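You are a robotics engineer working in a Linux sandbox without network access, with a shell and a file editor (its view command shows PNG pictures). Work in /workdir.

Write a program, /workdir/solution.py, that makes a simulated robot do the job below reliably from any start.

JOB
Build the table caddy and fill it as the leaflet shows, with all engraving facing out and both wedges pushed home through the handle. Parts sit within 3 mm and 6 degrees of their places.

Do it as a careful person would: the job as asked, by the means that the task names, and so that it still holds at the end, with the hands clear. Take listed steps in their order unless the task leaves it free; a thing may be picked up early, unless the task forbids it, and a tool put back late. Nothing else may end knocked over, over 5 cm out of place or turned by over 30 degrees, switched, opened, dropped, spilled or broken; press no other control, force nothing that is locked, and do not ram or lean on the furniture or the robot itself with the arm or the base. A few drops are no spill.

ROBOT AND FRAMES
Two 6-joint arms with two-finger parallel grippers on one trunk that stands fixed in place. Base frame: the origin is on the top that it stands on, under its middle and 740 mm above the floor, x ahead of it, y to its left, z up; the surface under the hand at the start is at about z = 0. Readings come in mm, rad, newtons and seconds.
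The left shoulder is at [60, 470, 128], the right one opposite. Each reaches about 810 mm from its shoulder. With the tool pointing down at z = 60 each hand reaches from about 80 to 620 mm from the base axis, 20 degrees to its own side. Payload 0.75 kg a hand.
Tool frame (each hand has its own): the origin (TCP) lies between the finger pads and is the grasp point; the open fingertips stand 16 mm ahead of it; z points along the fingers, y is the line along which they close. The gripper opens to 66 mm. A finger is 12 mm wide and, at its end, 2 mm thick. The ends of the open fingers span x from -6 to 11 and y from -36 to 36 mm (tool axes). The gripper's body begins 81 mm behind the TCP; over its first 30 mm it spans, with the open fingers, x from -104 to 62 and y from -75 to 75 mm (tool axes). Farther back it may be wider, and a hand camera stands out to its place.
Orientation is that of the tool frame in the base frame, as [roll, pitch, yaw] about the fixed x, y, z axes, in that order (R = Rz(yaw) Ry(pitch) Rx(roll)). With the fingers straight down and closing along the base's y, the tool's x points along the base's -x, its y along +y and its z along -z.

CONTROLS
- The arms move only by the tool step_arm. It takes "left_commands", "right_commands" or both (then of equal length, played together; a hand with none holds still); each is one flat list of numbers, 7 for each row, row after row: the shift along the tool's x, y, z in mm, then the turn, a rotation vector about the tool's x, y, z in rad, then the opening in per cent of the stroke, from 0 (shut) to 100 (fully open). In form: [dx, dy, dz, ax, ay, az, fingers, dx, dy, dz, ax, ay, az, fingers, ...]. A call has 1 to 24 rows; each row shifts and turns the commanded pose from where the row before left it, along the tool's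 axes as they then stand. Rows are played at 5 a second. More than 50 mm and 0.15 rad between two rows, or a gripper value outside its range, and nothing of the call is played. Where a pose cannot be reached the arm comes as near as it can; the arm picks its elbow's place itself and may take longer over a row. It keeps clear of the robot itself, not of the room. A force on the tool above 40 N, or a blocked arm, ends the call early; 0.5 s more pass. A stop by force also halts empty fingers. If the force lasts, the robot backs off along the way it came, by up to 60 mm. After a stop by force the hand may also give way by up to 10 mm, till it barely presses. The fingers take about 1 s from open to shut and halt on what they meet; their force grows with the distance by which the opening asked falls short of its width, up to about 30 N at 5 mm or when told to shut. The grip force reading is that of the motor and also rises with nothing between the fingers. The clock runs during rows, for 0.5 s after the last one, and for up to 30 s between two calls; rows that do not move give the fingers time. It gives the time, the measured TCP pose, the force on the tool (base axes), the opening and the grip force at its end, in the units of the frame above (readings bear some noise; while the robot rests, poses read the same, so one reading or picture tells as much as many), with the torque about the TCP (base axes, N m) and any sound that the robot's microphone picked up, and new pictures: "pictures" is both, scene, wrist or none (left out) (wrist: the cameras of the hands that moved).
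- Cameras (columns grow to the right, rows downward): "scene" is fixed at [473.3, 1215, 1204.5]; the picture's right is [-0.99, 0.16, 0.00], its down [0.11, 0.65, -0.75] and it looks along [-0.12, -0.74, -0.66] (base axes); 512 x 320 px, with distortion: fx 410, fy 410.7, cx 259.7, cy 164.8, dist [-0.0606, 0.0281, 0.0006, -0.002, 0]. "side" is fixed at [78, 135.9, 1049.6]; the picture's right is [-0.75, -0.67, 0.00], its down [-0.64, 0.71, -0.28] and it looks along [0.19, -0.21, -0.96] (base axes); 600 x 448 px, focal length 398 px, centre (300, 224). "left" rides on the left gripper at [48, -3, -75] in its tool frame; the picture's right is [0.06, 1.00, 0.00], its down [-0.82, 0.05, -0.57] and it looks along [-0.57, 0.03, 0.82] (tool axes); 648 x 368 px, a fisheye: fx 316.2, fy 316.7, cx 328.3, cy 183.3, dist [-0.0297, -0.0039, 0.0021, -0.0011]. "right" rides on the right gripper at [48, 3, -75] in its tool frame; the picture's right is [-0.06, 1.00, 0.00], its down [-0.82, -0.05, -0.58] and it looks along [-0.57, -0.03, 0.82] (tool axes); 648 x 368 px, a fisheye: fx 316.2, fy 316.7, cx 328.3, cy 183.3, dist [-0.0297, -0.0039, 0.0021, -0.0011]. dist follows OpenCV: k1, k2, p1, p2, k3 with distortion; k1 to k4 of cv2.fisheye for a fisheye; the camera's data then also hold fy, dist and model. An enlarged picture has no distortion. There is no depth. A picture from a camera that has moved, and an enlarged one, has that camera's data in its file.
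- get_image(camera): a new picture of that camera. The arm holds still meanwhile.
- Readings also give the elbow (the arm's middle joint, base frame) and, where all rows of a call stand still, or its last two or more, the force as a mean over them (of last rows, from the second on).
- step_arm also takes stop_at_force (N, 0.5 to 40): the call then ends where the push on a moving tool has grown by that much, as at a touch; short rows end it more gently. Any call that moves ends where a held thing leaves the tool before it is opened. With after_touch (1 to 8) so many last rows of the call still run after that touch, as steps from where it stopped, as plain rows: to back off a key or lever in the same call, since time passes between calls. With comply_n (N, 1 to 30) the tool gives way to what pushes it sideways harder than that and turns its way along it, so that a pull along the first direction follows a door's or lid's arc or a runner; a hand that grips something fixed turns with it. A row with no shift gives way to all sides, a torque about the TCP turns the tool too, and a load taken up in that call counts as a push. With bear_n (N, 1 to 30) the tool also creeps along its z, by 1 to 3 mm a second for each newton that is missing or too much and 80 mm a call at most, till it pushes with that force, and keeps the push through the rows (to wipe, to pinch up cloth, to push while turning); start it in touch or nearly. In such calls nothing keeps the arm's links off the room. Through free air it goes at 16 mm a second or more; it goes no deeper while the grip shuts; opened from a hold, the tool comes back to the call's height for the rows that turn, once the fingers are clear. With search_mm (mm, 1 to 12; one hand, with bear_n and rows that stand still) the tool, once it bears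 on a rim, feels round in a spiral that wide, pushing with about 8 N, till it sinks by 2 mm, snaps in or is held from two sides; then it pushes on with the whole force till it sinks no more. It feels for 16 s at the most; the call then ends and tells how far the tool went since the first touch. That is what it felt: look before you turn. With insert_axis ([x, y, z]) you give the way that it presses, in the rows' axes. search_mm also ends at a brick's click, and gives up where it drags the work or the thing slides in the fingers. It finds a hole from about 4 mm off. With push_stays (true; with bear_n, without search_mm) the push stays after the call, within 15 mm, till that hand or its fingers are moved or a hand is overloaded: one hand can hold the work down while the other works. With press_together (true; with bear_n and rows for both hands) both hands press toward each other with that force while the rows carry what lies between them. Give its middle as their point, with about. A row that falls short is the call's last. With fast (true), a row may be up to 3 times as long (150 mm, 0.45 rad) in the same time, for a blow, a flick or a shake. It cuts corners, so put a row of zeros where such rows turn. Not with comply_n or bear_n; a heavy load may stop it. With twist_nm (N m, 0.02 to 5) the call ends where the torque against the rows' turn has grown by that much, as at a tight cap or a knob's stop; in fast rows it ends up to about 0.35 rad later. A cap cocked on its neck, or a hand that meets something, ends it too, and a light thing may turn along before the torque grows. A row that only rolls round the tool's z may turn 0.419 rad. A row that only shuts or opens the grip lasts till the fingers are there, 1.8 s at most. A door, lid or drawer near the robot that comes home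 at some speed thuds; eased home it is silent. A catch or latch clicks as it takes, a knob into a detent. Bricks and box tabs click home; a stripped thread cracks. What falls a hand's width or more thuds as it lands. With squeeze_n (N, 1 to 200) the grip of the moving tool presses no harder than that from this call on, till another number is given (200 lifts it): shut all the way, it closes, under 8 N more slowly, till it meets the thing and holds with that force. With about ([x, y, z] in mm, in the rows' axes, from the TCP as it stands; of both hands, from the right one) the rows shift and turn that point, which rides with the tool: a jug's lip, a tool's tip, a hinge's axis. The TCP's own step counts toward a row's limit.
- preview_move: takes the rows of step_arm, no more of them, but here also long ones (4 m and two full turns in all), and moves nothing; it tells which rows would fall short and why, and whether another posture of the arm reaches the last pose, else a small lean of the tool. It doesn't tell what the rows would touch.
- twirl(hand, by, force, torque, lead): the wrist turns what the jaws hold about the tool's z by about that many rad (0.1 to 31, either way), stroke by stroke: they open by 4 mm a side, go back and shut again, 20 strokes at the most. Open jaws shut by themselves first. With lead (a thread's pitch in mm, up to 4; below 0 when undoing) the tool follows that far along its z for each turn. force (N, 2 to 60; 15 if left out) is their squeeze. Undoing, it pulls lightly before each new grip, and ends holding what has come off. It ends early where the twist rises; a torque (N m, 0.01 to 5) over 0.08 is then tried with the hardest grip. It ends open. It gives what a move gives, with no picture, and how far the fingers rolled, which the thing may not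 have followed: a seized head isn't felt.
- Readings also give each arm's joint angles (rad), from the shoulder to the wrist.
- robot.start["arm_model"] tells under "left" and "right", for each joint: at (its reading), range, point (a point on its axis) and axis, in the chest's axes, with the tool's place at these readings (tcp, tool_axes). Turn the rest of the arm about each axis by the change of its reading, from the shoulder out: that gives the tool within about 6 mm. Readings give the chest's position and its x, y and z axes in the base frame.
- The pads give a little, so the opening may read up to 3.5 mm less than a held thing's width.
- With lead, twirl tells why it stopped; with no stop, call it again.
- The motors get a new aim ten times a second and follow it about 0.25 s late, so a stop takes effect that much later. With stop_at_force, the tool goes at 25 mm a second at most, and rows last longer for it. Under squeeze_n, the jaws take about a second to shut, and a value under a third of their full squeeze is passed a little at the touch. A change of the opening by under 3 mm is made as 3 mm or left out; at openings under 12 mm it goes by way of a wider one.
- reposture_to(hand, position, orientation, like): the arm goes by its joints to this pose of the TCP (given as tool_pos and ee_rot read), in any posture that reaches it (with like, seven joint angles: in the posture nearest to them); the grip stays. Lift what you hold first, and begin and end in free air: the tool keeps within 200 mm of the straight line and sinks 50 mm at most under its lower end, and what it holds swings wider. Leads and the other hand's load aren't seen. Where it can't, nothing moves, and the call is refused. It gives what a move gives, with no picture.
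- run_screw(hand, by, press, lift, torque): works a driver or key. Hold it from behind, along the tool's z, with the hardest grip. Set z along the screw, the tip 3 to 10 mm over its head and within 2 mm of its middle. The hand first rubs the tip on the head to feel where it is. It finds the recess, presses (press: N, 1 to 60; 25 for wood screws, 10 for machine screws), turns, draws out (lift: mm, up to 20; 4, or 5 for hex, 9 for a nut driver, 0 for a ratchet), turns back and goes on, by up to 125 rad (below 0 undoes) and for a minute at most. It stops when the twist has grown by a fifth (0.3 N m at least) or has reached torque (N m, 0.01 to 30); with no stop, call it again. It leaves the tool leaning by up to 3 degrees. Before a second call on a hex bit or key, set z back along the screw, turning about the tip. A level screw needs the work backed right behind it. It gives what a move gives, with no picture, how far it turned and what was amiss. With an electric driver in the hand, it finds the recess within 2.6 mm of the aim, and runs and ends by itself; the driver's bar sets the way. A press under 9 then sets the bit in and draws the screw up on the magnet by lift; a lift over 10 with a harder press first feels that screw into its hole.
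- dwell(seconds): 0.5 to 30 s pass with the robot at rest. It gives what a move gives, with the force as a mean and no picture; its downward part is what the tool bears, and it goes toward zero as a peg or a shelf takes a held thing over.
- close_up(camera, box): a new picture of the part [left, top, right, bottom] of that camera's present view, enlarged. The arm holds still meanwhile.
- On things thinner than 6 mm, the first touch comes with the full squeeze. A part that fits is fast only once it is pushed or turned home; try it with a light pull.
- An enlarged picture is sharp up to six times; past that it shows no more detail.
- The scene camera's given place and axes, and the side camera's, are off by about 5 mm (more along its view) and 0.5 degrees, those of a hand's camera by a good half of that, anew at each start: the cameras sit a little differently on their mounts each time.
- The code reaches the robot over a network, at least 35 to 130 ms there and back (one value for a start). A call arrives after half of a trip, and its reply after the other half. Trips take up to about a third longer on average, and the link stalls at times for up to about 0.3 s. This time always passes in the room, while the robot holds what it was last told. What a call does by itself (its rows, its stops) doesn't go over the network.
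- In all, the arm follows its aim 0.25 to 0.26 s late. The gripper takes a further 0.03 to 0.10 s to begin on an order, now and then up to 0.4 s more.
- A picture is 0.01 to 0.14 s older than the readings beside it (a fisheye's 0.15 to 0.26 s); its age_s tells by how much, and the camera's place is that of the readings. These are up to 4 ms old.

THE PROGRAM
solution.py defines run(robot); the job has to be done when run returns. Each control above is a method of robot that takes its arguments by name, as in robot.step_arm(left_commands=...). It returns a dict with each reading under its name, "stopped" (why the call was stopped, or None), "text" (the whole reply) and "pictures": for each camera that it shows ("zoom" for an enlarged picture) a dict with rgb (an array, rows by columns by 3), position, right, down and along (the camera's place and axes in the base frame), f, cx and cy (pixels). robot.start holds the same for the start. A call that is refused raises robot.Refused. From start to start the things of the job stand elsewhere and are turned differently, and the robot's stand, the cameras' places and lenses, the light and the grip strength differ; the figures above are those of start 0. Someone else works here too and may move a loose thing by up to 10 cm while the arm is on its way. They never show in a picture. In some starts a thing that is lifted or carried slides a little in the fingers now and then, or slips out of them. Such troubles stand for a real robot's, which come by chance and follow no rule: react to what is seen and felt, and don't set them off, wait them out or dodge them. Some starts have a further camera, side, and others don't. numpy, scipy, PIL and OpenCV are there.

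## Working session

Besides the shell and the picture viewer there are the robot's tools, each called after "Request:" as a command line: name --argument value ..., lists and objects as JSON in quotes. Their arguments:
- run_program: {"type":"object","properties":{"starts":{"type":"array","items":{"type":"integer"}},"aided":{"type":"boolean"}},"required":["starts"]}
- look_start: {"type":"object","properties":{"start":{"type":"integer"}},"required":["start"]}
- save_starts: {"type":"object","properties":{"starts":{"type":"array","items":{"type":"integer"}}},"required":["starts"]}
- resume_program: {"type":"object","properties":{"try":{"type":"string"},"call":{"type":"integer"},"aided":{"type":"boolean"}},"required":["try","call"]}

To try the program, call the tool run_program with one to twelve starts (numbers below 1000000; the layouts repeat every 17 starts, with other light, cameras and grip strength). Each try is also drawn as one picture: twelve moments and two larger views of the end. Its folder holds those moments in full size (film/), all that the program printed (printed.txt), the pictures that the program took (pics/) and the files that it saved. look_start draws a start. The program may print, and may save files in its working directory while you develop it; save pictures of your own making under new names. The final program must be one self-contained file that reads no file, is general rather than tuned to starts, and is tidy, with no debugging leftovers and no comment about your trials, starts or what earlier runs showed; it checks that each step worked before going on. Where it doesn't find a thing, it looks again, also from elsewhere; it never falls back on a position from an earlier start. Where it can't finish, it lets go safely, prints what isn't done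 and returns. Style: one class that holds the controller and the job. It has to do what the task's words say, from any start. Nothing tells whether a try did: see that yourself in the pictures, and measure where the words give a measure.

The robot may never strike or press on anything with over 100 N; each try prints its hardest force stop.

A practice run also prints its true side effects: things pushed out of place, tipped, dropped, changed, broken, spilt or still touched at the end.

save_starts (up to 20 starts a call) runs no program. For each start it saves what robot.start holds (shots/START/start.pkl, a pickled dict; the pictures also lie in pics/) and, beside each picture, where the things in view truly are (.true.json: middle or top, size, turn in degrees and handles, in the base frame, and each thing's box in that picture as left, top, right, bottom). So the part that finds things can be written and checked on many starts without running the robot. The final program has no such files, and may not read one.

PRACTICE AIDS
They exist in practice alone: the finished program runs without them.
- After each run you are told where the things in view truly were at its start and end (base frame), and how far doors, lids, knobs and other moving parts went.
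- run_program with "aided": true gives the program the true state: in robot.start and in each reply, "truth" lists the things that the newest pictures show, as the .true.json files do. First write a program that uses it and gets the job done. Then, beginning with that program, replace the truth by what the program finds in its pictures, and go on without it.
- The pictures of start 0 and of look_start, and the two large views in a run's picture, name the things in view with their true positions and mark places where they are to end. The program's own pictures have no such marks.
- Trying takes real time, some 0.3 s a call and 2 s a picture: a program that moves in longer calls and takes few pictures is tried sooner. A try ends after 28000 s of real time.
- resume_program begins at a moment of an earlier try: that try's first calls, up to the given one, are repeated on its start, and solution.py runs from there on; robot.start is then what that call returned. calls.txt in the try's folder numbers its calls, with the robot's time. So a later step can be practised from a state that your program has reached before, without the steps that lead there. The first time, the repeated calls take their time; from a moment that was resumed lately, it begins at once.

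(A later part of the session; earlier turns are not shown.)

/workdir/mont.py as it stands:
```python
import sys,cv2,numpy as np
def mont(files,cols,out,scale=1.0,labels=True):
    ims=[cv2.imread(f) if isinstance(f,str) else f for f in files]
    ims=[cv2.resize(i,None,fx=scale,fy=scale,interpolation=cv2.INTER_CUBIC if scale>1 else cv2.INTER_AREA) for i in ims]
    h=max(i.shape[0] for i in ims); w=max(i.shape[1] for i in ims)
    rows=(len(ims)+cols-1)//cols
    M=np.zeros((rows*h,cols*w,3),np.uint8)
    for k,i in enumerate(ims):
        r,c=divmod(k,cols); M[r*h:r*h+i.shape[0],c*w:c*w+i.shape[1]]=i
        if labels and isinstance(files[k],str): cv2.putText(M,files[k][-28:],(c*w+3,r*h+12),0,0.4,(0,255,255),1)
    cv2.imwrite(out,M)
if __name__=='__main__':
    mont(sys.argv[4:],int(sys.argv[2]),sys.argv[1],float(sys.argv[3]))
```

View /workdir/runs/045_start42/film.png

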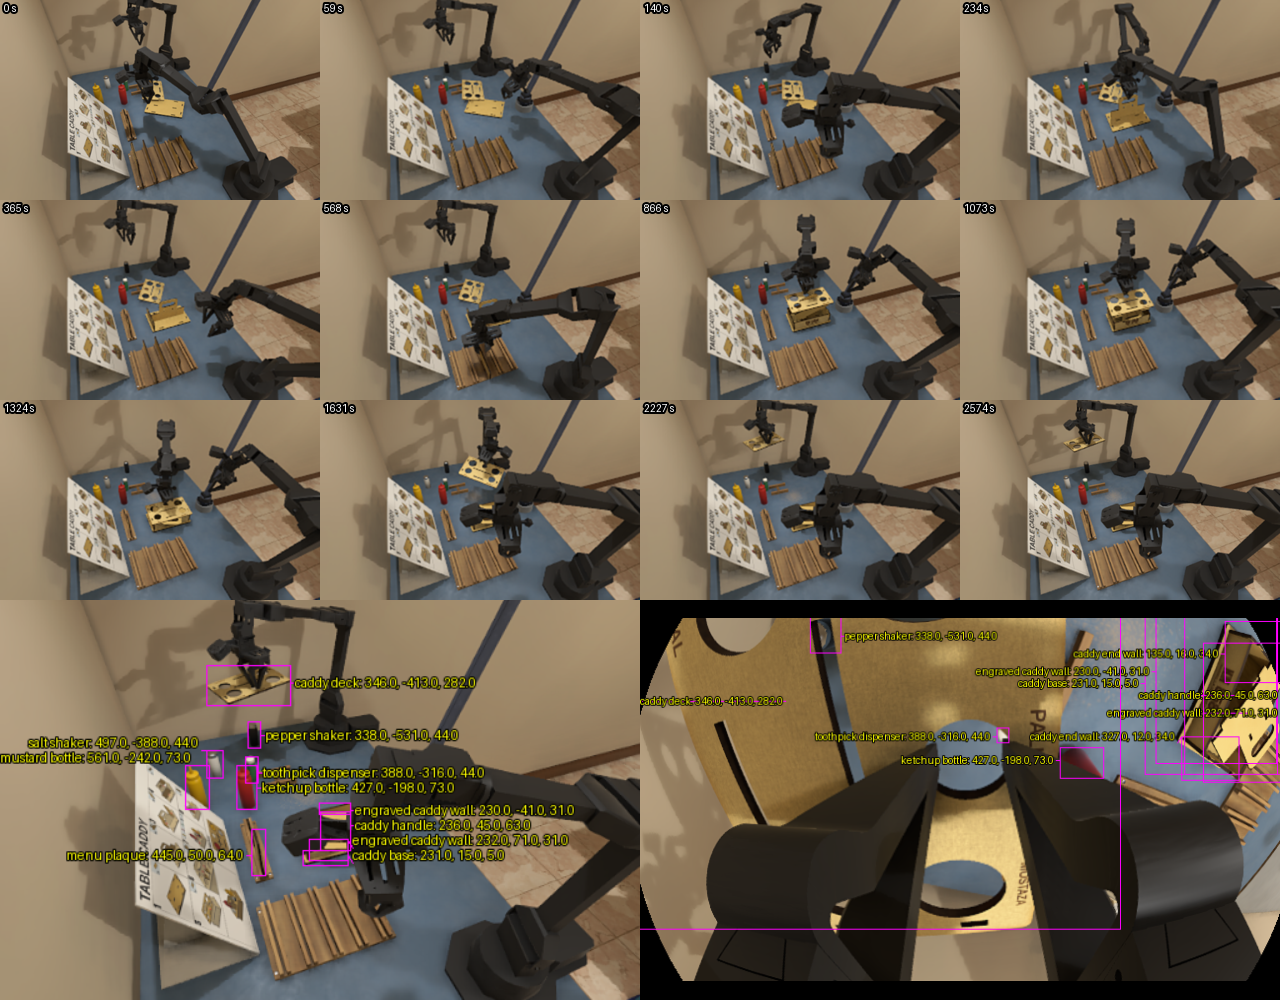

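```bash
cd /workdir && sed -n '445,560p' runs/045_start42/log.txt | grep -v "miss \|   run " | cut -c1-260
```

```text
[703] MARK far_long_wall call 383
[704] realign left 0.4 False
[715] watch right [96, 18, 285, 0] True got 99 19 283
[715] fit 137 right rough {'deck': (0.92, 716)} 0.22s
[715] CHECK deck 0 True [ 233.7 -233.    17.5] n [-0.14  0.06  0.99]
[723] watch left [-70, 18, 285, 0] True got -71 16 303
[723] fit 138 left rough {'base': (0.96, 112), 'handle': (0.95, 126), 'first end wall': (0.84, 114), 'second end wall': (0.97, 101), 'far long wall': (1.0, 131), 'near long wall': (0.92, 146)} 0.27s
[723] CHECK base 0 True [226.5  17.    5.3] n [ 0. -0.  1.]
[723] GRASP right deck 8.1 w 15.5 at [ 0. 58.  0.] q [ 49.   1. 128. -11.  49.  -5.] [69. 24. 85.  0. 71. 70.] z [ 0.14 -0.06 -0.99] [-0.  0. -1.] 0.0s
[730] fit 139 right rough {'deck': (0.91, 394)} 0.23s
[738] fit 140 right rough {'deck': (0.92, 388), 'far long wall': (0.0, 86)} 0.16s
[738] fit 140 right rough {'deck': (0.92, 389), 'far long wall': (0.04, 87)} 0.08s
[738] fit 140 right rough {'deck': (0.92, 388)} 0.06s
[741] SEIZED right deck opening 13.4
[743] MARK held_deck call 401
[748] STOP stopped in row 19 (right hand): the held thing left the tool; the commanded pose is now the measured one ["right joints allow a turn about the tool's z of: [1.745, -4.189]", 'stopped in row 19 (right hand): the held thing left the tool; the commande
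[748] NOTE the right arm was stopped: stopped in row 19 (right hand): the held thing left the tool; the commanded pose is now the measured one | step set_in travel play
[748] MARK trouble402 call 402
[749] realign right 5.1 False
[755] realign right 0.1 False
[760] watch right [71, 18, 285, 0] True got 73 19 276
[760] fit 141 right rough {'deck': (0.94, 384), 'base': (0.99, 92), 'handle': (0.93, 74), 'near long wall': (0.75, 26)} 0.21s
[760] fit 141 right rough {'deck': (0.94, 384), 'base': (1.0, 92), 'handle': (0.93, 74), 'near long wall': (0.76, 24)} 0.13s
[760] CHECK deck 0 True [227.1  17.4  76.9] n [ 0.08 -0.06  1.  ]
[767] watch left [-120, 55, 320] True got -120 56 312
[767] fit 142 left rough {'base': (0.99, 201), 'handle': (0.99, 124), 'first end wall': (0.56, 43), 'second end wall': (0.87, 79), 'far long wall': (0.79, 39), 'near long wall': (0.91, 144), 'deck': (0.93, 524)} 0.28s
[767] fit 142 left rough {'base': (0.99, 201), 'handle': (0.99, 124), 'first end wall': (0.53, 43), 'second end wall': (0.87, 79), 'far long wall': (0.79, 39), 'near long wall': (0.91, 144), 'deck': (0.93, 524)} 0.19s
[777] watch left [-35, 55, 320] True got -35 55 311
[777] fit 143 left  {'base': (1.0, 193), 'handle': (0.97, 105), 'first end wall': (1.0, 44), 'second end wall': (0.89, 101), 'far long wall': (1.0, 30), 'near long wall': (0.98, 51), 'deck': (0.9, 499)} 0.11s
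[777] deck vs place [-0.3 -0.1 16.  -3.4 -4.9  0.2]
[777] NOTE not home deck
[784] watch left [-70, 18, 285, 0] True got -70 16 294
[784] fit 144 left rough {'base': (1.0, 88), 'handle': (0.94, 66), 'far long wall': (0.95, 25), 'deck': (0.92, 395)} 0.29s
[784] CHECK base 0 True [226.9  16.8   5.3] n [ 0. -0.  1.]
[784] GRASP right deck 9.6 w 15.5 at [ 0. 58.  0.] q [66. 23. 85.  6. 71. 65.] [68. 24. 85.  0. 71. 69.] z [-0.09  0.06 -0.99] [-0.  0. -1.] 0.0s
[793] fit 145 right rough {'deck': (0.96, 271), 'handle': (0.92, 58), 'second end wall': (0.91, 12), 'near long wall': (1.0, 24)} 0.22s
[801] fit 146 right rough {'deck': (0.96, 214), 'handle': (0.97, 53), 'second end wall': (0.8, 15), 'near long wall': (1.0, 24)} 0.31s
[804] SEIZED right deck opening 13.7
[807] MARK held_deck call 428
[815] watch left [-120, 55, 320] True got -120 56 310
[815] fit 147 right rough {'handle': (0.0, 32), 'second end wall': (0.05, 51), 'deck': (0.79, 221)} 0.22s
[815] fit 147 right rough {'handle': (0.0, 32), 'second end wall': (0.59, 50), 'deck': (0.79, 220)} 0.13s
[815] fit 147 right rough {'handle': (0.0, 32), 'second end wall': (0.05, 51), 'deck': (0.79, 221)} 0.16s
[815] fit 147 right rough {'second end wall': (0.05, 51), 'deck': (0.79, 222)} 0.12s
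[815] fit 147 right rough {'deck': (0.79, 221)} 0.10s
[815] fit 148 left rough {'base': (1.0, 158), 'handle': (0.03, 108), 'first end wall': (0.73, 77), 'second end wall': (0.32, 95), 'near long wall': (0.95, 159), 'deck': (0.92, 622)} 0.28s
[815] fit 148 left rough {'base': (1.0, 158), 'handle': (0.06, 112), 'first end wall': (0.74, 76), 'second end wall': (0.33, 93), 'near long wall': (0.95, 159), 'deck': (0.92, 624)} 0.19s
[815] fit 148 left rough {'base': (1.0, 158), 'handle': (0.03, 108), 'first end wall': (0.73, 77), 'second end wall': (0.64, 95), 'near long wall': (0.95, 159), 'deck': (0.92, 622)} 0.20s
[815] fit 148 left rough {'base': (1.0, 158), 'handle': (0.03, 109), 'first end wall': (0.74, 77), 'second end wall': (0.54, 87), 'near long wall': (0.95, 159), 'deck': (0.92, 622)} 0.19s
[815] fit 148 left rough {'base': (1.0, 158), 'first end wall': (0.73, 77), 'second end wall': (0.64, 95), 'near long wall': (0.95, 159), 'deck': (0.92, 622)} 0.16s
[824] watch left [-35, 55, 320] True got -35 56 307
[824] fit 149 right  {'handle': (0.0, 32), 'second end wall': (0.59, 49), 'deck': (0.76, 222)} 0.08s
[824] fit 149 right rough {'handle': (0.0, 32), 'second end wall': (0.59, 50), 'deck': (0.77, 222)} 0.22s
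[824] fit 149 right rough {'handle': (0.0, 32), 'second end wall': (0.59, 49), 'deck': (0.76, 222)} 0.13s
[824] fit 149 right rough {'handle': (0.0, 32), 'second end wall': (0.59, 49), 'deck': (0.76, 222)} 0.13s
[824] fit 149 right  {'second end wall': (0.59, 49), 'deck': (0.76, 222)} 0.06s
[824] fit 150 left  {'base': (1.0, 151), 'handle': (0.01, 77), 'first end wall': (0.94, 61), 'second end wall': (0.71, 76), 'far long wall': (0.94, 50), 'near long wall': (0.95, 143), 'deck': (0.89, 767)} 0.16s
[824] fit 150 left rough {'base': (1.0, 151), 'handle': (0.26, 75), 'first end wall': (0.94, 61), 'second end wall': (0.71, 76), 'far long wall': (1.0, 46), 'near long wall': (0.95, 143), 'deck': (0.89, 766)} 0.42s
[824] fit 150 left rough {'base': (0.99, 151), 'handle': (0.01, 77), 'first end wall': (0.94, 61), 'second end wall': (0.73, 76), 'far long wall': (0.94, 50), 'near long wall': (0.95, 143), 'deck': (0.89, 766)} 0.31s
[824] fit 150 left  {'base': (0.99, 151), 'first end wall': (0.94, 61), 'second end wall': (0.71, 76), 'far long wall': (0.94, 50), 'near long wall': (0.95, 143), 'deck': (0.89, 766)} 0.14s
[832] fit 151 right  {'handle': (0.0, 32), 'second end wall': (0.49, 47), 'deck': (0.79, 219)} 0.15s
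[832] fit 151 right rough {'handle': (0.0, 32), 'second end wall': (0.52, 47), 'deck': (0.78, 219)} 0.37s
[832] fit 151 right rough {'handle': (0.0, 32), 'second end wall': (0.49, 47), 'deck': (0.78, 219)} 0.18s
[832] fit 151 right  {'second end wall': (0.49, 47), 'deck': (0.79, 219)} 0.09s
[832] fit 151 right  {'deck': (0.78, 219)} 0.08s
[832] fit 152 left  {'base': (1.0, 151), 'handle': (0.0, 74), 'first end wall': (0.91, 58), 'second end wall': (0.74, 76), 'far long wall': (0.85, 40), 'near long wall': (0.96, 143), 'deck': (0.87, 770)} 0.15s
[832] fit 152 left rough {'base': (1.0, 151), 'handle': (0.0, 74), 'first end wall': (0.91, 58), 'second end wall': (0.74, 76), 'far long wall': (0.85, 40), 'near long wall': (0.96, 143), 'deck': (0.87, 770)} 0.45s
[832] fit 152 left rough {'base': (1.0, 151), 'handle': (0.1, 64), 'first end wall': (0.91, 56), 'second end wall': (0.74, 76), 'far long wall': (0.96, 37), 'near long wall': (0.96, 143), 'deck': (0.88, 752)} 0.30s
[832] fit 152 left  {'base': (1.0, 151), 'first end wall': (0.91, 58), 'second end wall': (0.74, 76), 'far long wall': (0.85, 40), 'near long wall': (0.96, 143), 'deck': (0.87, 770)} 0.15s
[840] fit 153 right rough {'handle': (0.0, 32), 'second end wall': (0.49, 47), 'deck': (0.54, 213)} 0.30s
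[840] fit 153 right rough {'handle': (0.0, 32), 'second end wall': (0.49, 47), 'near long wall': (0.91, 33), 'deck': (0.74, 195)} 0.19s
[840] fit 153 right rough {'handle': (0.0, 32), 'second end wall': (0.49, 47), 'near long wall': (0.91, 33), 'deck': (0.75, 195)} 0.19s
[840] fit 153 right rough {'handle': (0.0, 32), 'second end wall': (0.49, 47), 'near long wall': (0.88, 33), 'deck': (0.67, 197)} 0.18s
[840] fit 153 right rough {'second end wall': (0.49, 47), 'near long wall': (0.91, 33), 'deck': (0.74, 195)} 0.15s
[840] fit 153 right rough {'near long wall': (0.91, 33), 'deck': (0.74, 195)} 0.13s
[840] fit 154 left rough {'base': (0.99, 147), 'handle': (0.0, 70), 'first end wall': (0.95, 56), 'second end wall': (0.74, 75), 'far long wall': (0.88, 38), 'near long wall': (0.95, 143), 'deck': (0.92, 731)} 0.44s
[840] fit 154 left rough {'base': (0.99, 147), 'handle': (0.0, 70), 'first end wall': (0.95, 56), 'second end wall': (0.74, 75), 'far long wall': (0.88, 38), 'near long wall': (0.95, 143), 'deck': (0.92, 731)} 0.29s
[840] fit 154 left rough {'base': (0.99, 147), 'handle': (0.38, 69), 'first end wall': (0.95, 56), 'second end wall': (0.74, 75), 'far long wall': (0.96, 36), 'near long wall': (0.95, 143), 'deck': (0.92, 731)} 0.29s
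[840] fit 154 left rough {'base': (0.99, 147), 'first end wall': (0.95, 56), 'second end wall': (0.74, 75), 'far long wall': (0.88, 38), 'near long wall': (0.95, 143), 'deck': (0.92, 731)} 0.25s
[840] ENTER deck 75.0 0.0 False [0.3 0.5 2.2 0.3 0.2 1.6] F [-1.1, -3.0, 4.0]
[852] fit 155 right  {'handle': (0.0, 32), 'second end wall': (0.59, 49), 'deck': (0.54, 195)} 0.10s
[852] fit 155 right rough {'handle': (0.0, 32), 'second end wall': (0.61, 52), 'deck': (0.74, 196)} 0.31s
[852] fit 155 right rough {'handle': (0.0, 32), 'second end wall': (0.61, 52), 'deck': (0.74, 196)} 0.17s
[852] fit 155 right rough {'handle': (0.0, 32), 'second end wall': (0.61, 52), 'deck': (0.74, 196)} 0.16s
[852] fit 155 right rough {'second end wall': (0.61, 52), 'deck': (0.74, 196)} 0.14s
[852] fit 156 left  {'base': (1.0, 151), 'handle': (0.0, 78), 'first end wall': (0.97, 58), 'second end wall': (0.73, 76), 'far long wall': (0.87, 44), 'near long wall': (0.96, 143), 'deck': (0.86, 766)} 0.18s
[852] fit 156 left rough {'base': (1.0, 151), 'handle': (0.19, 74), 'first end wall': (0.97, 58), 'second end wall': (0.73, 76), 'far long wall': (0.79, 47), 'near long wall': (0.96, 143), 'deck': (0.86, 766)} 0.44s
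[852] fit 156 left rough {'base': (1.0, 151), 'handle': (0.0, 78), 'first end wall': (0.97, 58), 'second end wall': (0.73, 76), 'far long wall': (0.87, 44), 'near long wall': (0.96, 143), 'deck': (0.86, 766)} 0.30s
[852] fit 156 left  {'base': (0.99, 151), 'first end wall': (0.97, 58), 'second end wall': (0.73, 76), 'far long wall': (0.87, 44), 'near long wall': (0.96, 143), 'deck': (0.86, 766)} 0.13s
```

```bash
cd /workdir && cat pv.py; grep -n "ENTER\|SINK\|NOTE" runs/045_start42/log.txt | sed -n '18,75p' | cut -c1-200
```

```text
# pv.py cols scale RUN:n RUN:jn ... -> v/a.png   (RUN as 038_2)
import sys,pickle,cv2
from mont import mont
ims=[]
for a in sys.argv[3:]:
    r,ns=a.split(':'); r,s=r.split('_'); r=f'runs/{r}_start{s}/views'
    for n in ns.split(','):
        if n[0]=='j': ims.append(cv2.imread(f'{r}/{int(n[1:]):03d}.jpg')); continue
        d,pic,h=pickle.load(open(f'{r}/{int(n):03d}.pkl','rb')); im=pic['rgb'][...,::-1].copy(); cv2.putText(im,f's{s} {n} {h}',(3,14),0,0.5,(0,255,255),1); ims.append(im)
mont(ims,int(sys.argv[1]),'v/a.png',float(sys.argv[2]))
480:[777] NOTE not home deck
539:[840] ENTER deck 75.0 0.0 False [0.3 0.5 2.2 0.3 0.2 1.6] F [-1.1, -3.0, 4.0]
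583:[871] ENTER deck 75.0 -0.0 False [0.1 0.6 1.4 0.1 0.1 2.3] F [-2.1, -3.0, 5.1]
616:[890] ENTER deck 75.0 0.0 False [-0.5  0.1  1.9 -0.5 -0.2  1.3] F [-0.4, -2.0, 4.0]
641:[905] ENTER deck 75.0 -0.0 False [-0.3 -2.   1.7 -0.3 -1.6  2.4] F [-3.0, -8.3, 0.2]
667:[933] NOTE the right arm was stopped: None | step set_in lower <genexpr> <genexpr> passes enter enter settle run_in run_in play
794:[1068] ENTER deck 75.0 0.0 True [ 0.5 -1.4 -2.4  0.5 -1.3 -2.3] F [-2.2, -3.5, 0.0]
806:[1075] SINK deck 69.0 True [ 1.1 -0.1 -1.5  1.1 -0.2 -1.4] F [-0.1, 2.1, 1.7] base [227.  16. 179.]
825:[1094] SINK deck 0 False [ 1.5 -0.9  9.   1.5 -1.7  7.7] F [-2.7, -6.0, 2.6] base [227.  16. 179.]
885:[1117] ENTER deck 75.0 -0.0 True [ 0.8 -2.7 -3.1  0.9 -2.2 -2.6] F [-2.9, -5.7, -1.5]
897:[1123] SINK deck 69.0 True [ 1.6 -0.5 -4.5  1.6 -0.3 -4.1] F [1.8, 3.7, 1.2] base [227.  17. 178.]
912:[1142] SINK deck 0 False [ 2.3 -1.8  8.8  2.2 -2.3  7.7] F [-2.3, -7.2, 2.6] base [227.  16. 179.]
944:[1157] ENTER deck 75.0 0.0 True [-0.2 -1.  -5.2 -0.2 -0.9 -4.2] F [-2.4, -7.7, -1.6]
955:[1162] SINK deck 69.0 False [ 1.6 -0.4 -9.9  1.6 -0.4 -9.4] F [2.7, 7.5, 0.7] base [226.  16. 179.]
1018:[1187] ENTER deck 75.0 -0.0 True [ 0.2 -0.2 -6.3  0.2 -0.7 -6.4] F [-0.2, 0.9, 1.2]
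1030:[1191] SINK deck 69.0 False [-0.1  0.2 -7.5 -0.1 -0.3 -7.1] F [1.7, 4.8, 1.2] base [226.  16. 179.]
1086:[1224] ENTER deck 75.0 0.0 True [-0.3 -1.6 -4.4 -0.3 -1.4 -3.9] F [-2.6, -3.8, -1.1]
1099:[1228] SINK deck 69.0 True [ 0.6 -0.4 -5.2  0.6 -0.3 -4.7] F [1.0, 3.7, 1.5] base [226.  16. 179.]
1120:[1246] SINK deck 0 False [ 0.7 -0.1  9.2  0.7 -0.9  7.9] F [-1.3, -5.0, 3.3] base [228.  14. 179.]
1165:[1267] ENTER deck 75.0 -0.0 True [  0.1  -2.  -11.5   0.1  -1.8 -10.5] F [-4.0, -9.8, -2.8]
1179:[1272] SINK deck 69.0 False [  1.    0.1 -14.9   1.   -0.1 -14.1] F [3.7, 11.1, 0.6] base [227.  15. 179.]
1207:[1284] ENTER deck 75.0 0.0 True [-0.3 -1.2 -8.4 -0.3 -1.1 -7.9] F [-2.6, -6.6, -2.0]
1223:[1288] SINK deck 69.0 False [  0.3  -3.3 -21.8   0.3  -3.3 -21.5] F [2.8, 7.5, 0.4] base [228.  15. 179.]
1270:[1308] ENTER deck 75.0 -0.0 True [ 0.9 -0.3 -5.7  0.9 -0.  -5.5] F [-0.5, -0.4, 1.0]
1283:[1312] SINK deck 69.0 True [ 1.4 -0.3 -3.4  1.4 -0.1 -3.2] F [0.2, 2.2, 0.9] base [227.  15. 179.]
1302:[1329] SINK deck 0 False [ 1.5 -0.4  8.2  1.5 -0.7  6.8] F [-2.8, -5.4, 5.3] base [228.  15. 179.]
1364:[1364] ENTER deck 75.0 0.0 True [-0.3 -1.1 -2.7 -0.3 -1.3 -2.5] F [-1.9, -3.3, -1.1]
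1379:[1369] SINK deck 69.0 True [ 1.  -0.5 -3.4  1.  -0.9 -4. ] F [1.0, 3.7, -0.1] base [227.  16. 179.]
1398:[1388] SINK deck 0 False [ 1.1 -0.9  7.9  1.1 -1.6  7.3] F [-2.4, -5.6, 3.1] base [227.  16. 179.]
1452:[1410] ENTER deck 75.0 -0.0 True [ 0.8 -0.9 -5.   0.8 -1.  -5.3] F [0.9, 1.6, 1.6]
1467:[1414] SINK deck 69.0 True [ 0.5  0.5 -1.8  0.5  0.3 -2.4] F [0.6, 4.4, 1.5] base [228.  15. 179.]
1485:[1434] SINK deck 0 False [ 1.8 -0.2  8.3  1.8 -0.9  7.2] F [-2.3, -5.9, 3.4] base [228.  15. 179.]
1558:[1466] ENTER deck 75.0 0.0 True [ 0.9 -0.8 -6.9  1.  -0.5 -6.6] F [-0.7, 0.1, 0.9]
1572:[1470] SINK deck 69.0 False [ 0.3 -0.2 -8.7  0.3 -0.6 -8.2] F [2.1, 5.6, 1.1] base [228.  15. 179.]
1604:[1482] ENTER deck 75.0 -0.0 True [ 0.2 -0.2 -6.7  0.2 -0.3 -6.2] F [-0.5, -1.8, 0.4]
1618:[1487] SINK deck 69.0 True [-0.4  0.3 -6.4 -0.4  0.1 -5.9] F [2.5, 4.6, 2.0] base [228.  15. 179.]
1636:[1505] SINK deck 0 False [ 1.4  0.4  8.8  1.3 -0.4  7.7] F [-2.2, -5.1, 5.1] base [228.  15. 179.]
1637:[1512] NOTE the deck doesn't go in | step set_in
1793:[1690] ENTER deck 75.0 0.0 True [-0.9  1.  -5.6 -0.9  0.8 -5.6] F [-0.4, 2.4, 1.9]
1806:[1694] SINK deck 69.0 True [-0.9  0.8 -3.7 -0.9  0.6 -3.7] F [0.7, 2.9, 1.2] base [226.  16. 179.]
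1825:[1718] SINK deck 0 False [0.2 1.  7.8 0.2 1.  7.2] F [-2.2, -5.4, 3.9] base [226.  16. 179.]
1886:[1748] ENTER deck 75.0 -0.0 True [-1.1  1.4 -5.5 -1.1  1.5 -5.7] F [-0.2, 0.5, 1.2]
1899:[1753] SINK deck 69.0 False [-1.1  1.3 -7.8 -1.1  1.3 -7.6] F [1.6, 4.4, 1.1] base [227.  16. 179.]
1969:[1794] ENTER deck 75.0 0.0 True [-2.1 -0.5 -9.3 -2.1 -0.8 -8.8] F [-2.1, -5.8, -1.4]
1982:[1799] SINK deck 69.0 False [-1.1  1.5 -7.3 -1.1  1.1 -7. ] F [1.5, 5.0, 0.8] base [226.  16. 179.]
2048:[1831] ENTER deck 75.0 -0.0 True [-1.3  0.2 -7.7 -1.3  0.2 -7.4] F [0.7, -0.3, 0.9]
2061:[1836] SINK deck 69.0 False [-1.   1.  -7.1 -1.   0.9 -6.9] F [1.6, 4.7, 0.7] base [226.  16. 179.]
2144:[1888] ENTER deck 75.0 0.0 True [-1.1  1.2 -5.  -1.1  1.2 -5.6] F [-0.1, -0.1, 0.7]
2157:[1894] SINK deck 69.0 False [-2.2  1.5 -8.3 -2.2  1.5 -8. ] F [1.2, 6.2, 1.6] base [226.  16. 179.]
2216:[1921] ENTER deck 75.0 -0.0 True [-1.3  1.  -6.7 -1.3  0.7 -6.5] F [-1.0, -2.0, 0.4]
2229:[1926] SINK deck 69.0 True [-1.3  1.4 -6.  -1.3  1.2 -5.9] F [1.5, 3.9, 1.0] base [227.  16. 179.]
2248:[1948] SINK deck 0 False [-0.2  1.2  7.2 -0.2  1.1  6.5] F [-2.3, -5.4, 4.0] base [226.  16. 179.]
2313:[1981] ENTER deck 75.0 0.0 True [-1.1  0.3 -2.6 -1.1  0.3 -2.4] F [-2.5, -5.8, -2.1]
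2326:[1988] SINK deck 69.0 True [-0.8  1.6 -2.6 -0.8  1.7 -2.6] F [0.1, 1.6, 1.4] base [227.  15. 178.]
2338:[2008] NOTE the right arm was stopped: stopped in row 2 (right hand): the held thing left the tool; the commanded pose is now the measured one | step set_in lower <genexpr> <genexpr> passes <gene
2613:[2298] NOTE the deck isn't found | locate find
2852:[2567] NOTE the deck isn't found | locate find
```

```bash
cd /workdir && awk -F'[][]' '$2>=1255 && $2<=1460' runs/045_start37/log.txt | grep -v "miss \|   run \|realign" | sed -E "s/'(base|handle|first end wall|second end wall|far long wall|near long wall|first wedge|second wedge)': \([0-9., ]+\),? ?//g" | cut -c1-170 | awk '!s[$0]++' | head -90
```

```text
[1255] watch right [33, 42, 285, 0] True got 33 44 273
[1255] fit 255 right rough {'pepper': (0.79, 123)} 0.23s
[1255] CHECK pepper 0 True [ 421.  -236.8   44.1] n [-0.  0.  1.]
[1261] watch left [-70, 18, 285, 0] True got -66 17 301
[1261] fit 256 left rough {'deck': (0.92, 337)} 0.28s
[1261] CHECK base 0 True [220.7   8.5   5.3] n [-0.01 -0.    1.  ]
[1261] GRASP right pepper 9.8 w 34 at [ 0. -0. 66.] q [ 33.  19.  93.  -0.  68. -18.] [ 80.  35.  65.  -0.  80. -61.] z [ 0. -0. -1.] [ 0.01  0.   -1.  ] 0.6s
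[1268] fit 257 right rough {'pepper': (0.54, 123)} 0.20s
[1268] fit 257 right rough {'pepper': (0.51, 123)} 0.10s
[1268] fit 257 right rough {} 0.00s
[1276] fit 258 right rough {'pepper': (0.4, 123)} 0.20s
[1276] fit 258 right rough {'pepper': (0.46, 123)} 0.09s
[1276] fit 258 right rough {} 0.00s
[1276] NOTE the pepper isn't where it was | step fetch pick pick seize seize close_on look
[1276] MARK trouble741 call 741
[1280] watch right [33, 42, 285, 0] True got 33 44 273
[1280] fit 259 right rough {'pepper': (0.78, 123)} 0.17s
[1280] fit 259 right rough {'pepper': (0.8, 123)} 0.07s
[1280] CHECK pepper 0 True [ 420.8 -236.7   44.1] n [-0.  0.  1.]
[1286] watch left [-70, 18, 285, 0] True got -65 17 302
[1286] fit 260 left rough {'deck': (0.92, 335)} 0.25s
[1286] CHECK base 0 True [220.8   8.7   5.3] n [-0.01 -0.    1.  ]
[1286] GRASP right pepper 9.8 w 34 at [ 0. -0. 66.] q [ 33.  19.  93.  -0.  68. -37.] [ 80.  35.  65.  -0.  80. -61.] z [ 0. -0. -1.] [ 0.01  0.   -1.  ] 0.6s
[1293] fit 261 right rough {'pepper': (0.5, 124)} 0.19s
[1293] fit 261 right rough {'pepper': (0.49, 124)} 0.08s
[1293] fit 261 right rough {} 0.00s
[1300] fit 262 right rough {'pepper': (0.43, 124)} 0.20s
[1300] fit 262 right rough {'pepper': (0.45, 123)} 0.09s
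[1300] fit 262 right rough {} 0.00s
[1300] NOTE the pepper isn't where it was | step fetch pick pick seize seize close_on look
[1300] MARK trouble754 call 754
[1305] watch right [33, 42, 285, 0] True got 33 44 273
[1305] fit 263 right rough {'pepper': (0.76, 123)} 0.15s
[1305] fit 263 right rough {'pepper': (0.77, 123)} 0.07s
[1305] CHECK pepper 0 True [ 420.9 -237.    44.2] n [-0.  0.  1.]
[1311] watch left [-70, 18, 285, 0] True got -65 17 301
[1311] fit 264 left rough {'deck': (0.91, 335)} 0.33s
[1311] CHECK base 0 True [220.7   8.4   5.3] n [-0.01 -0.    1.  ]
[1311] GRASP right pepper 9.8 w 34 at [ 0. -0. 66.] q [ 33.  19.  93.  -0.  68. -57.] [ 80.  34.  65.  -0.  80. -61.] z [ 0. -0. -1.] [ 0.01  0.   -1.  ] 0.6s
[1320] fit 265 right rough {'pepper': (0.54, 123)} 0.20s
[1320] fit 265 right rough {'pepper': (0.58, 123)} 0.10s
[1320] fit 265 right rough {} 0.00s
[1327] fit 266 right rough {'pepper': (0.45, 123)} 0.21s
[1327] fit 266 right rough {'pepper': (0.46, 123)} 0.11s
[1327] fit 266 right rough {} 0.00s
[1327] NOTE the pepper isn't where it was | step fetch pick pick seize seize close_on look
[1327] MARK trouble767 call 767
[1333] watch right [33, 42, 285, 0] True got 33 44 273
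[1333] fit 267 right rough {'pepper': (0.79, 123)} 0.18s
[1333] CHECK pepper 0 True [ 420.9 -236.8   44.2] n [-0.  0.  1.]
[1339] watch left [-70, 18, 285, 0] True got -65 17 302
[1339] fit 268 left rough {'deck': (0.91, 336)} 0.24s
[1339] CHECK base 0 True [220.9   8.4   5.2] n [-0.01 -0.    1.  ]
[1339] GRASP right pepper 9.8 w 34 at [-0. -0. 66.] q [33. 19. 93. -0. 68. 62.] [ 80.  34.  65.  -0.  80. -61.] z [ 0. -0. -1.] [ 0.01  0.   -1.  ] 0.5s
[1347] fit 269 right rough {'pepper': (0.51, 123)} 0.19s
[1347] fit 269 right rough {'pepper': (0.56, 123)} 0.09s
[1347] fit 269 right rough {} 0.00s
[1354] fit 270 right rough {'pepper': (0.49, 123)} 0.19s
[1354] fit 270 right rough {'pepper': (0.51, 123)} 0.09s
[1354] fit 270 right rough {} 0.00s
[1359] SEIZED right pepper opening 33.0
[1360] MARK held_pepper call 783
[1378] watch left [-140, 50, 320] True got -140 52 319
[1378] fit 271 right rough {'deck': (0.93, 176), 'pepper': (0.79, 77)} 0.29s
[1378] fit 272 left rough {'deck': (0.94, 384), 'pepper': (0.78, 36)} 0.45s
[1378] fit 272 left rough {'deck': (0.94, 382), 'pepper': (0.93, 31)} 0.23s
[1389] watch left [-50, 50, 320] True got -50 51 320
[1389] fit 273 right  {'deck': (0.93, 175), 'pepper': (0.85, 74)} 0.08s
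[1389] fit 274 left  {'deck': (0.97, 373), 'pepper': (0.74, 63)} 0.13s
[1389] fit 274 left rough {'deck': (0.97, 376), 'pepper': (0.81, 62)} 0.35s
[1400] fit 275 right  {'deck': (0.95, 156), 'pepper': (0.8, 66)} 0.08s
[1400] fit 276 left  {'deck': (0.97, 360), 'pepper': (0.7, 51)} 0.13s
[1400] fit 276 left rough {'deck': (0.97, 358), 'pepper': (0.81, 48)} 0.40s
[1404] fit 277 right  {'deck': (0.95, 156), 'pepper': (0.88, 67)} 0.07s
[1404] fit 278 left  {'deck': (0.97, 359), 'pepper': (0.7, 51)} 0.13s
[1404] fit 278 left rough {'deck': (0.97, 359), 'pepper': (0.85, 49)} 0.43s
[1408] fit 279 right  {'deck': (0.96, 153), 'pepper': (0.76, 64)} 0.08s
[1408] fit 279 right rough {'deck': (0.97, 153), 'pepper': (0.88, 62)} 0.37s
[1408] fit 280 left  {'deck': (0.97, 362), 'pepper': (0.83, 49)} 0.19s
[1411] fit 281 right rough {'deck': (0.98, 151), 'pepper': (0.62, 77)} 0.28s
[1411] fit 281 right rough {'deck': (0.98, 151), 'pepper': (0.85, 61)} 0.12s
[1411] fit 282 left rough {'deck': (0.97, 361), 'pepper': (0.62, 46)} 0.38s
[1411] fit 282 left rough {'deck': (0.97, 362), 'pepper': (0.77, 44)} 0.22s
[1411] ENTER pepper 55.6 0.0 True [ 0.7  0.1 -3.2] F [-1.4, -5.4, 5.7]
[1415] fit 283 right rough {'deck': (0.94, 156), 'pepper': (0.8, 55)} 0.36s
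[1415] fit 284 left rough {'deck': (0.97, 359), 'pepper': (0.83, 38)} 0.51s
[1415] SINK pepper 49.6 True [-0.3  1.   2.4] F [-1.0, -6.1, 2.7] base [ 221.    8. -179.]
[1417] fit 285 right rough {'deck': (0.94, 153), 'pepper': (0.82, 60)} 0.39s
[1417] fit 286 left rough {'deck': (0.97, 358), 'pepper': (0.82, 40)} 0.54s
[1417] SINK pepper 0 False [-0.5  1.  54. ] F [-1.5, -0.5, 9.5] base [ 221.    9. -179.]
```

```bash
cd /workdir && python3 pv.py 4 0.85 045_37:255,j255,257,258,275,j275,276,j276,283,j283,284,j284 && grep -n "ENTER pepper\|SINK pepper" runs/045_start37/log.txt runs/045_start41/log.txt | cut -c1-160
```

```text
runs/045_start37/log.txt:980:[1411] ENTER pepper 55.6 0.0 True [ 0.7  0.1 -3.2] F [-1.4, -5.4, 5.7]
runs/045_start37/log.txt:983:[1415] SINK pepper 49.6 True [-0.3  1.   2.4] F [-1.0, -6.1, 2.7] base [ 221.    8. -179.]
runs/045_start37/log.txt:986:[1417] SINK pepper 0 False [-0.5  1.  54. ] F [-1.5, -0.5, 9.5] base [ 221.    9. -179.]
runs/045_start37/log.txt:1016:[1448] ENTER pepper 55.6 -0.0 False [ 1.9 -1.1 -0.3] F [-1.7, -3.1, 7.6]
runs/045_start37/log.txt:1037:[1465] ENTER pepper 55.6 0.0 False [ 1.7 -0.8 -0.6] F [-2.8, -6.7, 5.2]
runs/045_start37/log.txt:1061:[1485] ENTER pepper 55.6 -0.0 False [ 1.5 -0.5 -0.6] F [-1.9, -5.1, 4.4]
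runs/045_start37/log.txt:1088:[1521] ENTER pepper 55.6 0.0 False [-0.1 -1.  -0.4] F [-2.7, -6.2, 4.4]
runs/045_start37/log.txt:1103:[1534] ENTER pepper 55.6 -0.0 False [ 1.4 -2.6  0.3] F [-2.3, -4.7, 5.8]
runs/045_start37/log.txt:1123:[1550] ENTER pepper 55.6 0.0 False [ 1.3 -1.4 -0.5] F [-1.5, -4.9, 6.7]
runs/045_start37/log.txt:1144:[1567] ENTER pepper 55.6 -0.0 False [ 1.2 -0.8 -0.2] F [-1.9, -5.5, 3.5]
runs/045_start37/log.txt:1178:[1608] ENTER pepper 55.6 0.0 False [ 1.  -3.5  0.5] F [-1.5, -2.0, 7.6]
runs/045_start37/log.txt:1208:[1639] ENTER pepper 55.6 -0.0 False [ 2.  -1.3 -0.4] F [-1.1, -4.4, 5.6]
runs/045_start37/log.txt:1230:[1658] ENTER pepper 55.6 0.0 False [ 1.6 -0.9 -0.3] F [-1.8, -5.0, 5.7]
runs/045_start37/log.txt:1249:[1672] ENTER pepper 55.6 -0.0 False [ 1.5 -1.6 -0.7] F [-1.6, -6.1, 5.7]
runs/045_start37/log.txt:1263:[1707] ENTER pepper 16 0.0 True [-3.2 -1.  -6.9] F [-2.6, 0.6, -0.5]
runs/045_start37/log.txt:1264:[1708] SINK pepper 10 True [-0.4 -0.7 -2.9] F [2.2, 0.2, 0.9] base [ 221.    8. -179.]
runs/045_start37/log.txt:1265:[1710] SINK pepper 0 True [ 0.1 -0.5  0.8] F [-1.0, 0.2, 6.8] base [ 221.    8. -179.]
runs/045_start37/log.txt:1306:[1792] ENTER pepper 55.6 0.0 True [-1.3 -0.3 -7. ] F [-1.4, -5.0, -1.2]
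runs/045_start37/log.txt:1310:[1795] SINK pepper 49.6 True [ 3.  -5.  -3.8] F [-2.6, -7.7, -1.4] base [ 221.    8. -179.]
runs/045_start37/log.txt:1313:[1805] SINK pepper 0 True [0.3 0.8 0.3] F [-0.8, 5.7, 9.2] base [ 221.    9. -179.]
runs/045_start41/log.txt:1236:[1832] ENTER pepper 55.6 0.0 False [ 1.7 -2.2 -0.1] F [-2.1, -5.8, 4.3]
runs/045_start41/log.txt:1270:[1868] ENTER pepper 55.6 -0.0 False [ 2.9 -0.8  0.2] F [-1.9, -3.1, 5.1]
runs/045_start41/log.txt:1296:[1893] ENTER pepper 55.6 0.0 False [ 1.4 -0.6  0.1] F [-0.9, -0.7, 7.0]
runs/045_start41/log.txt:1342:[1946] ENTER pepper 55.6 -0.0 False [ 1.7 -1.1 -0.1] F [-2.1, -6.7, 3.7]
runs/045_start41/log.txt:1380:[1999] ENTER pepper 55.6 0.0 True [-1.2 -1.6 -3. ] F [-0.6, -3.6, -0.2]
runs/045_start41/log.txt:1383:[2003] SINK pepper 49.6 False [ -0.3  -1.7 -14.1] F [1.6, 10.4, 0.6] base [ 226.   18. -175.]
runs/045_start41/log.txt:1414:[2036] ENTER pepper 55.6 -0.0 True [-0.6  0.2 -6. ] F [-0.9, -1.6, 0.4]
runs/045_start41/log.txt:1418:[2038] SINK pepper 49.6 True [-0.8 -0.5 -3.6] F [-2.0, -6.4, -1.7] base [ 225.   17. -174.]
runs/045_start41/log.txt:1423:[2049] SINK pepper 0 True [ 0.9 -0.4  1. ] F [-2.3, -4.0, 4.7] base [ 225.   17. -174.]
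```

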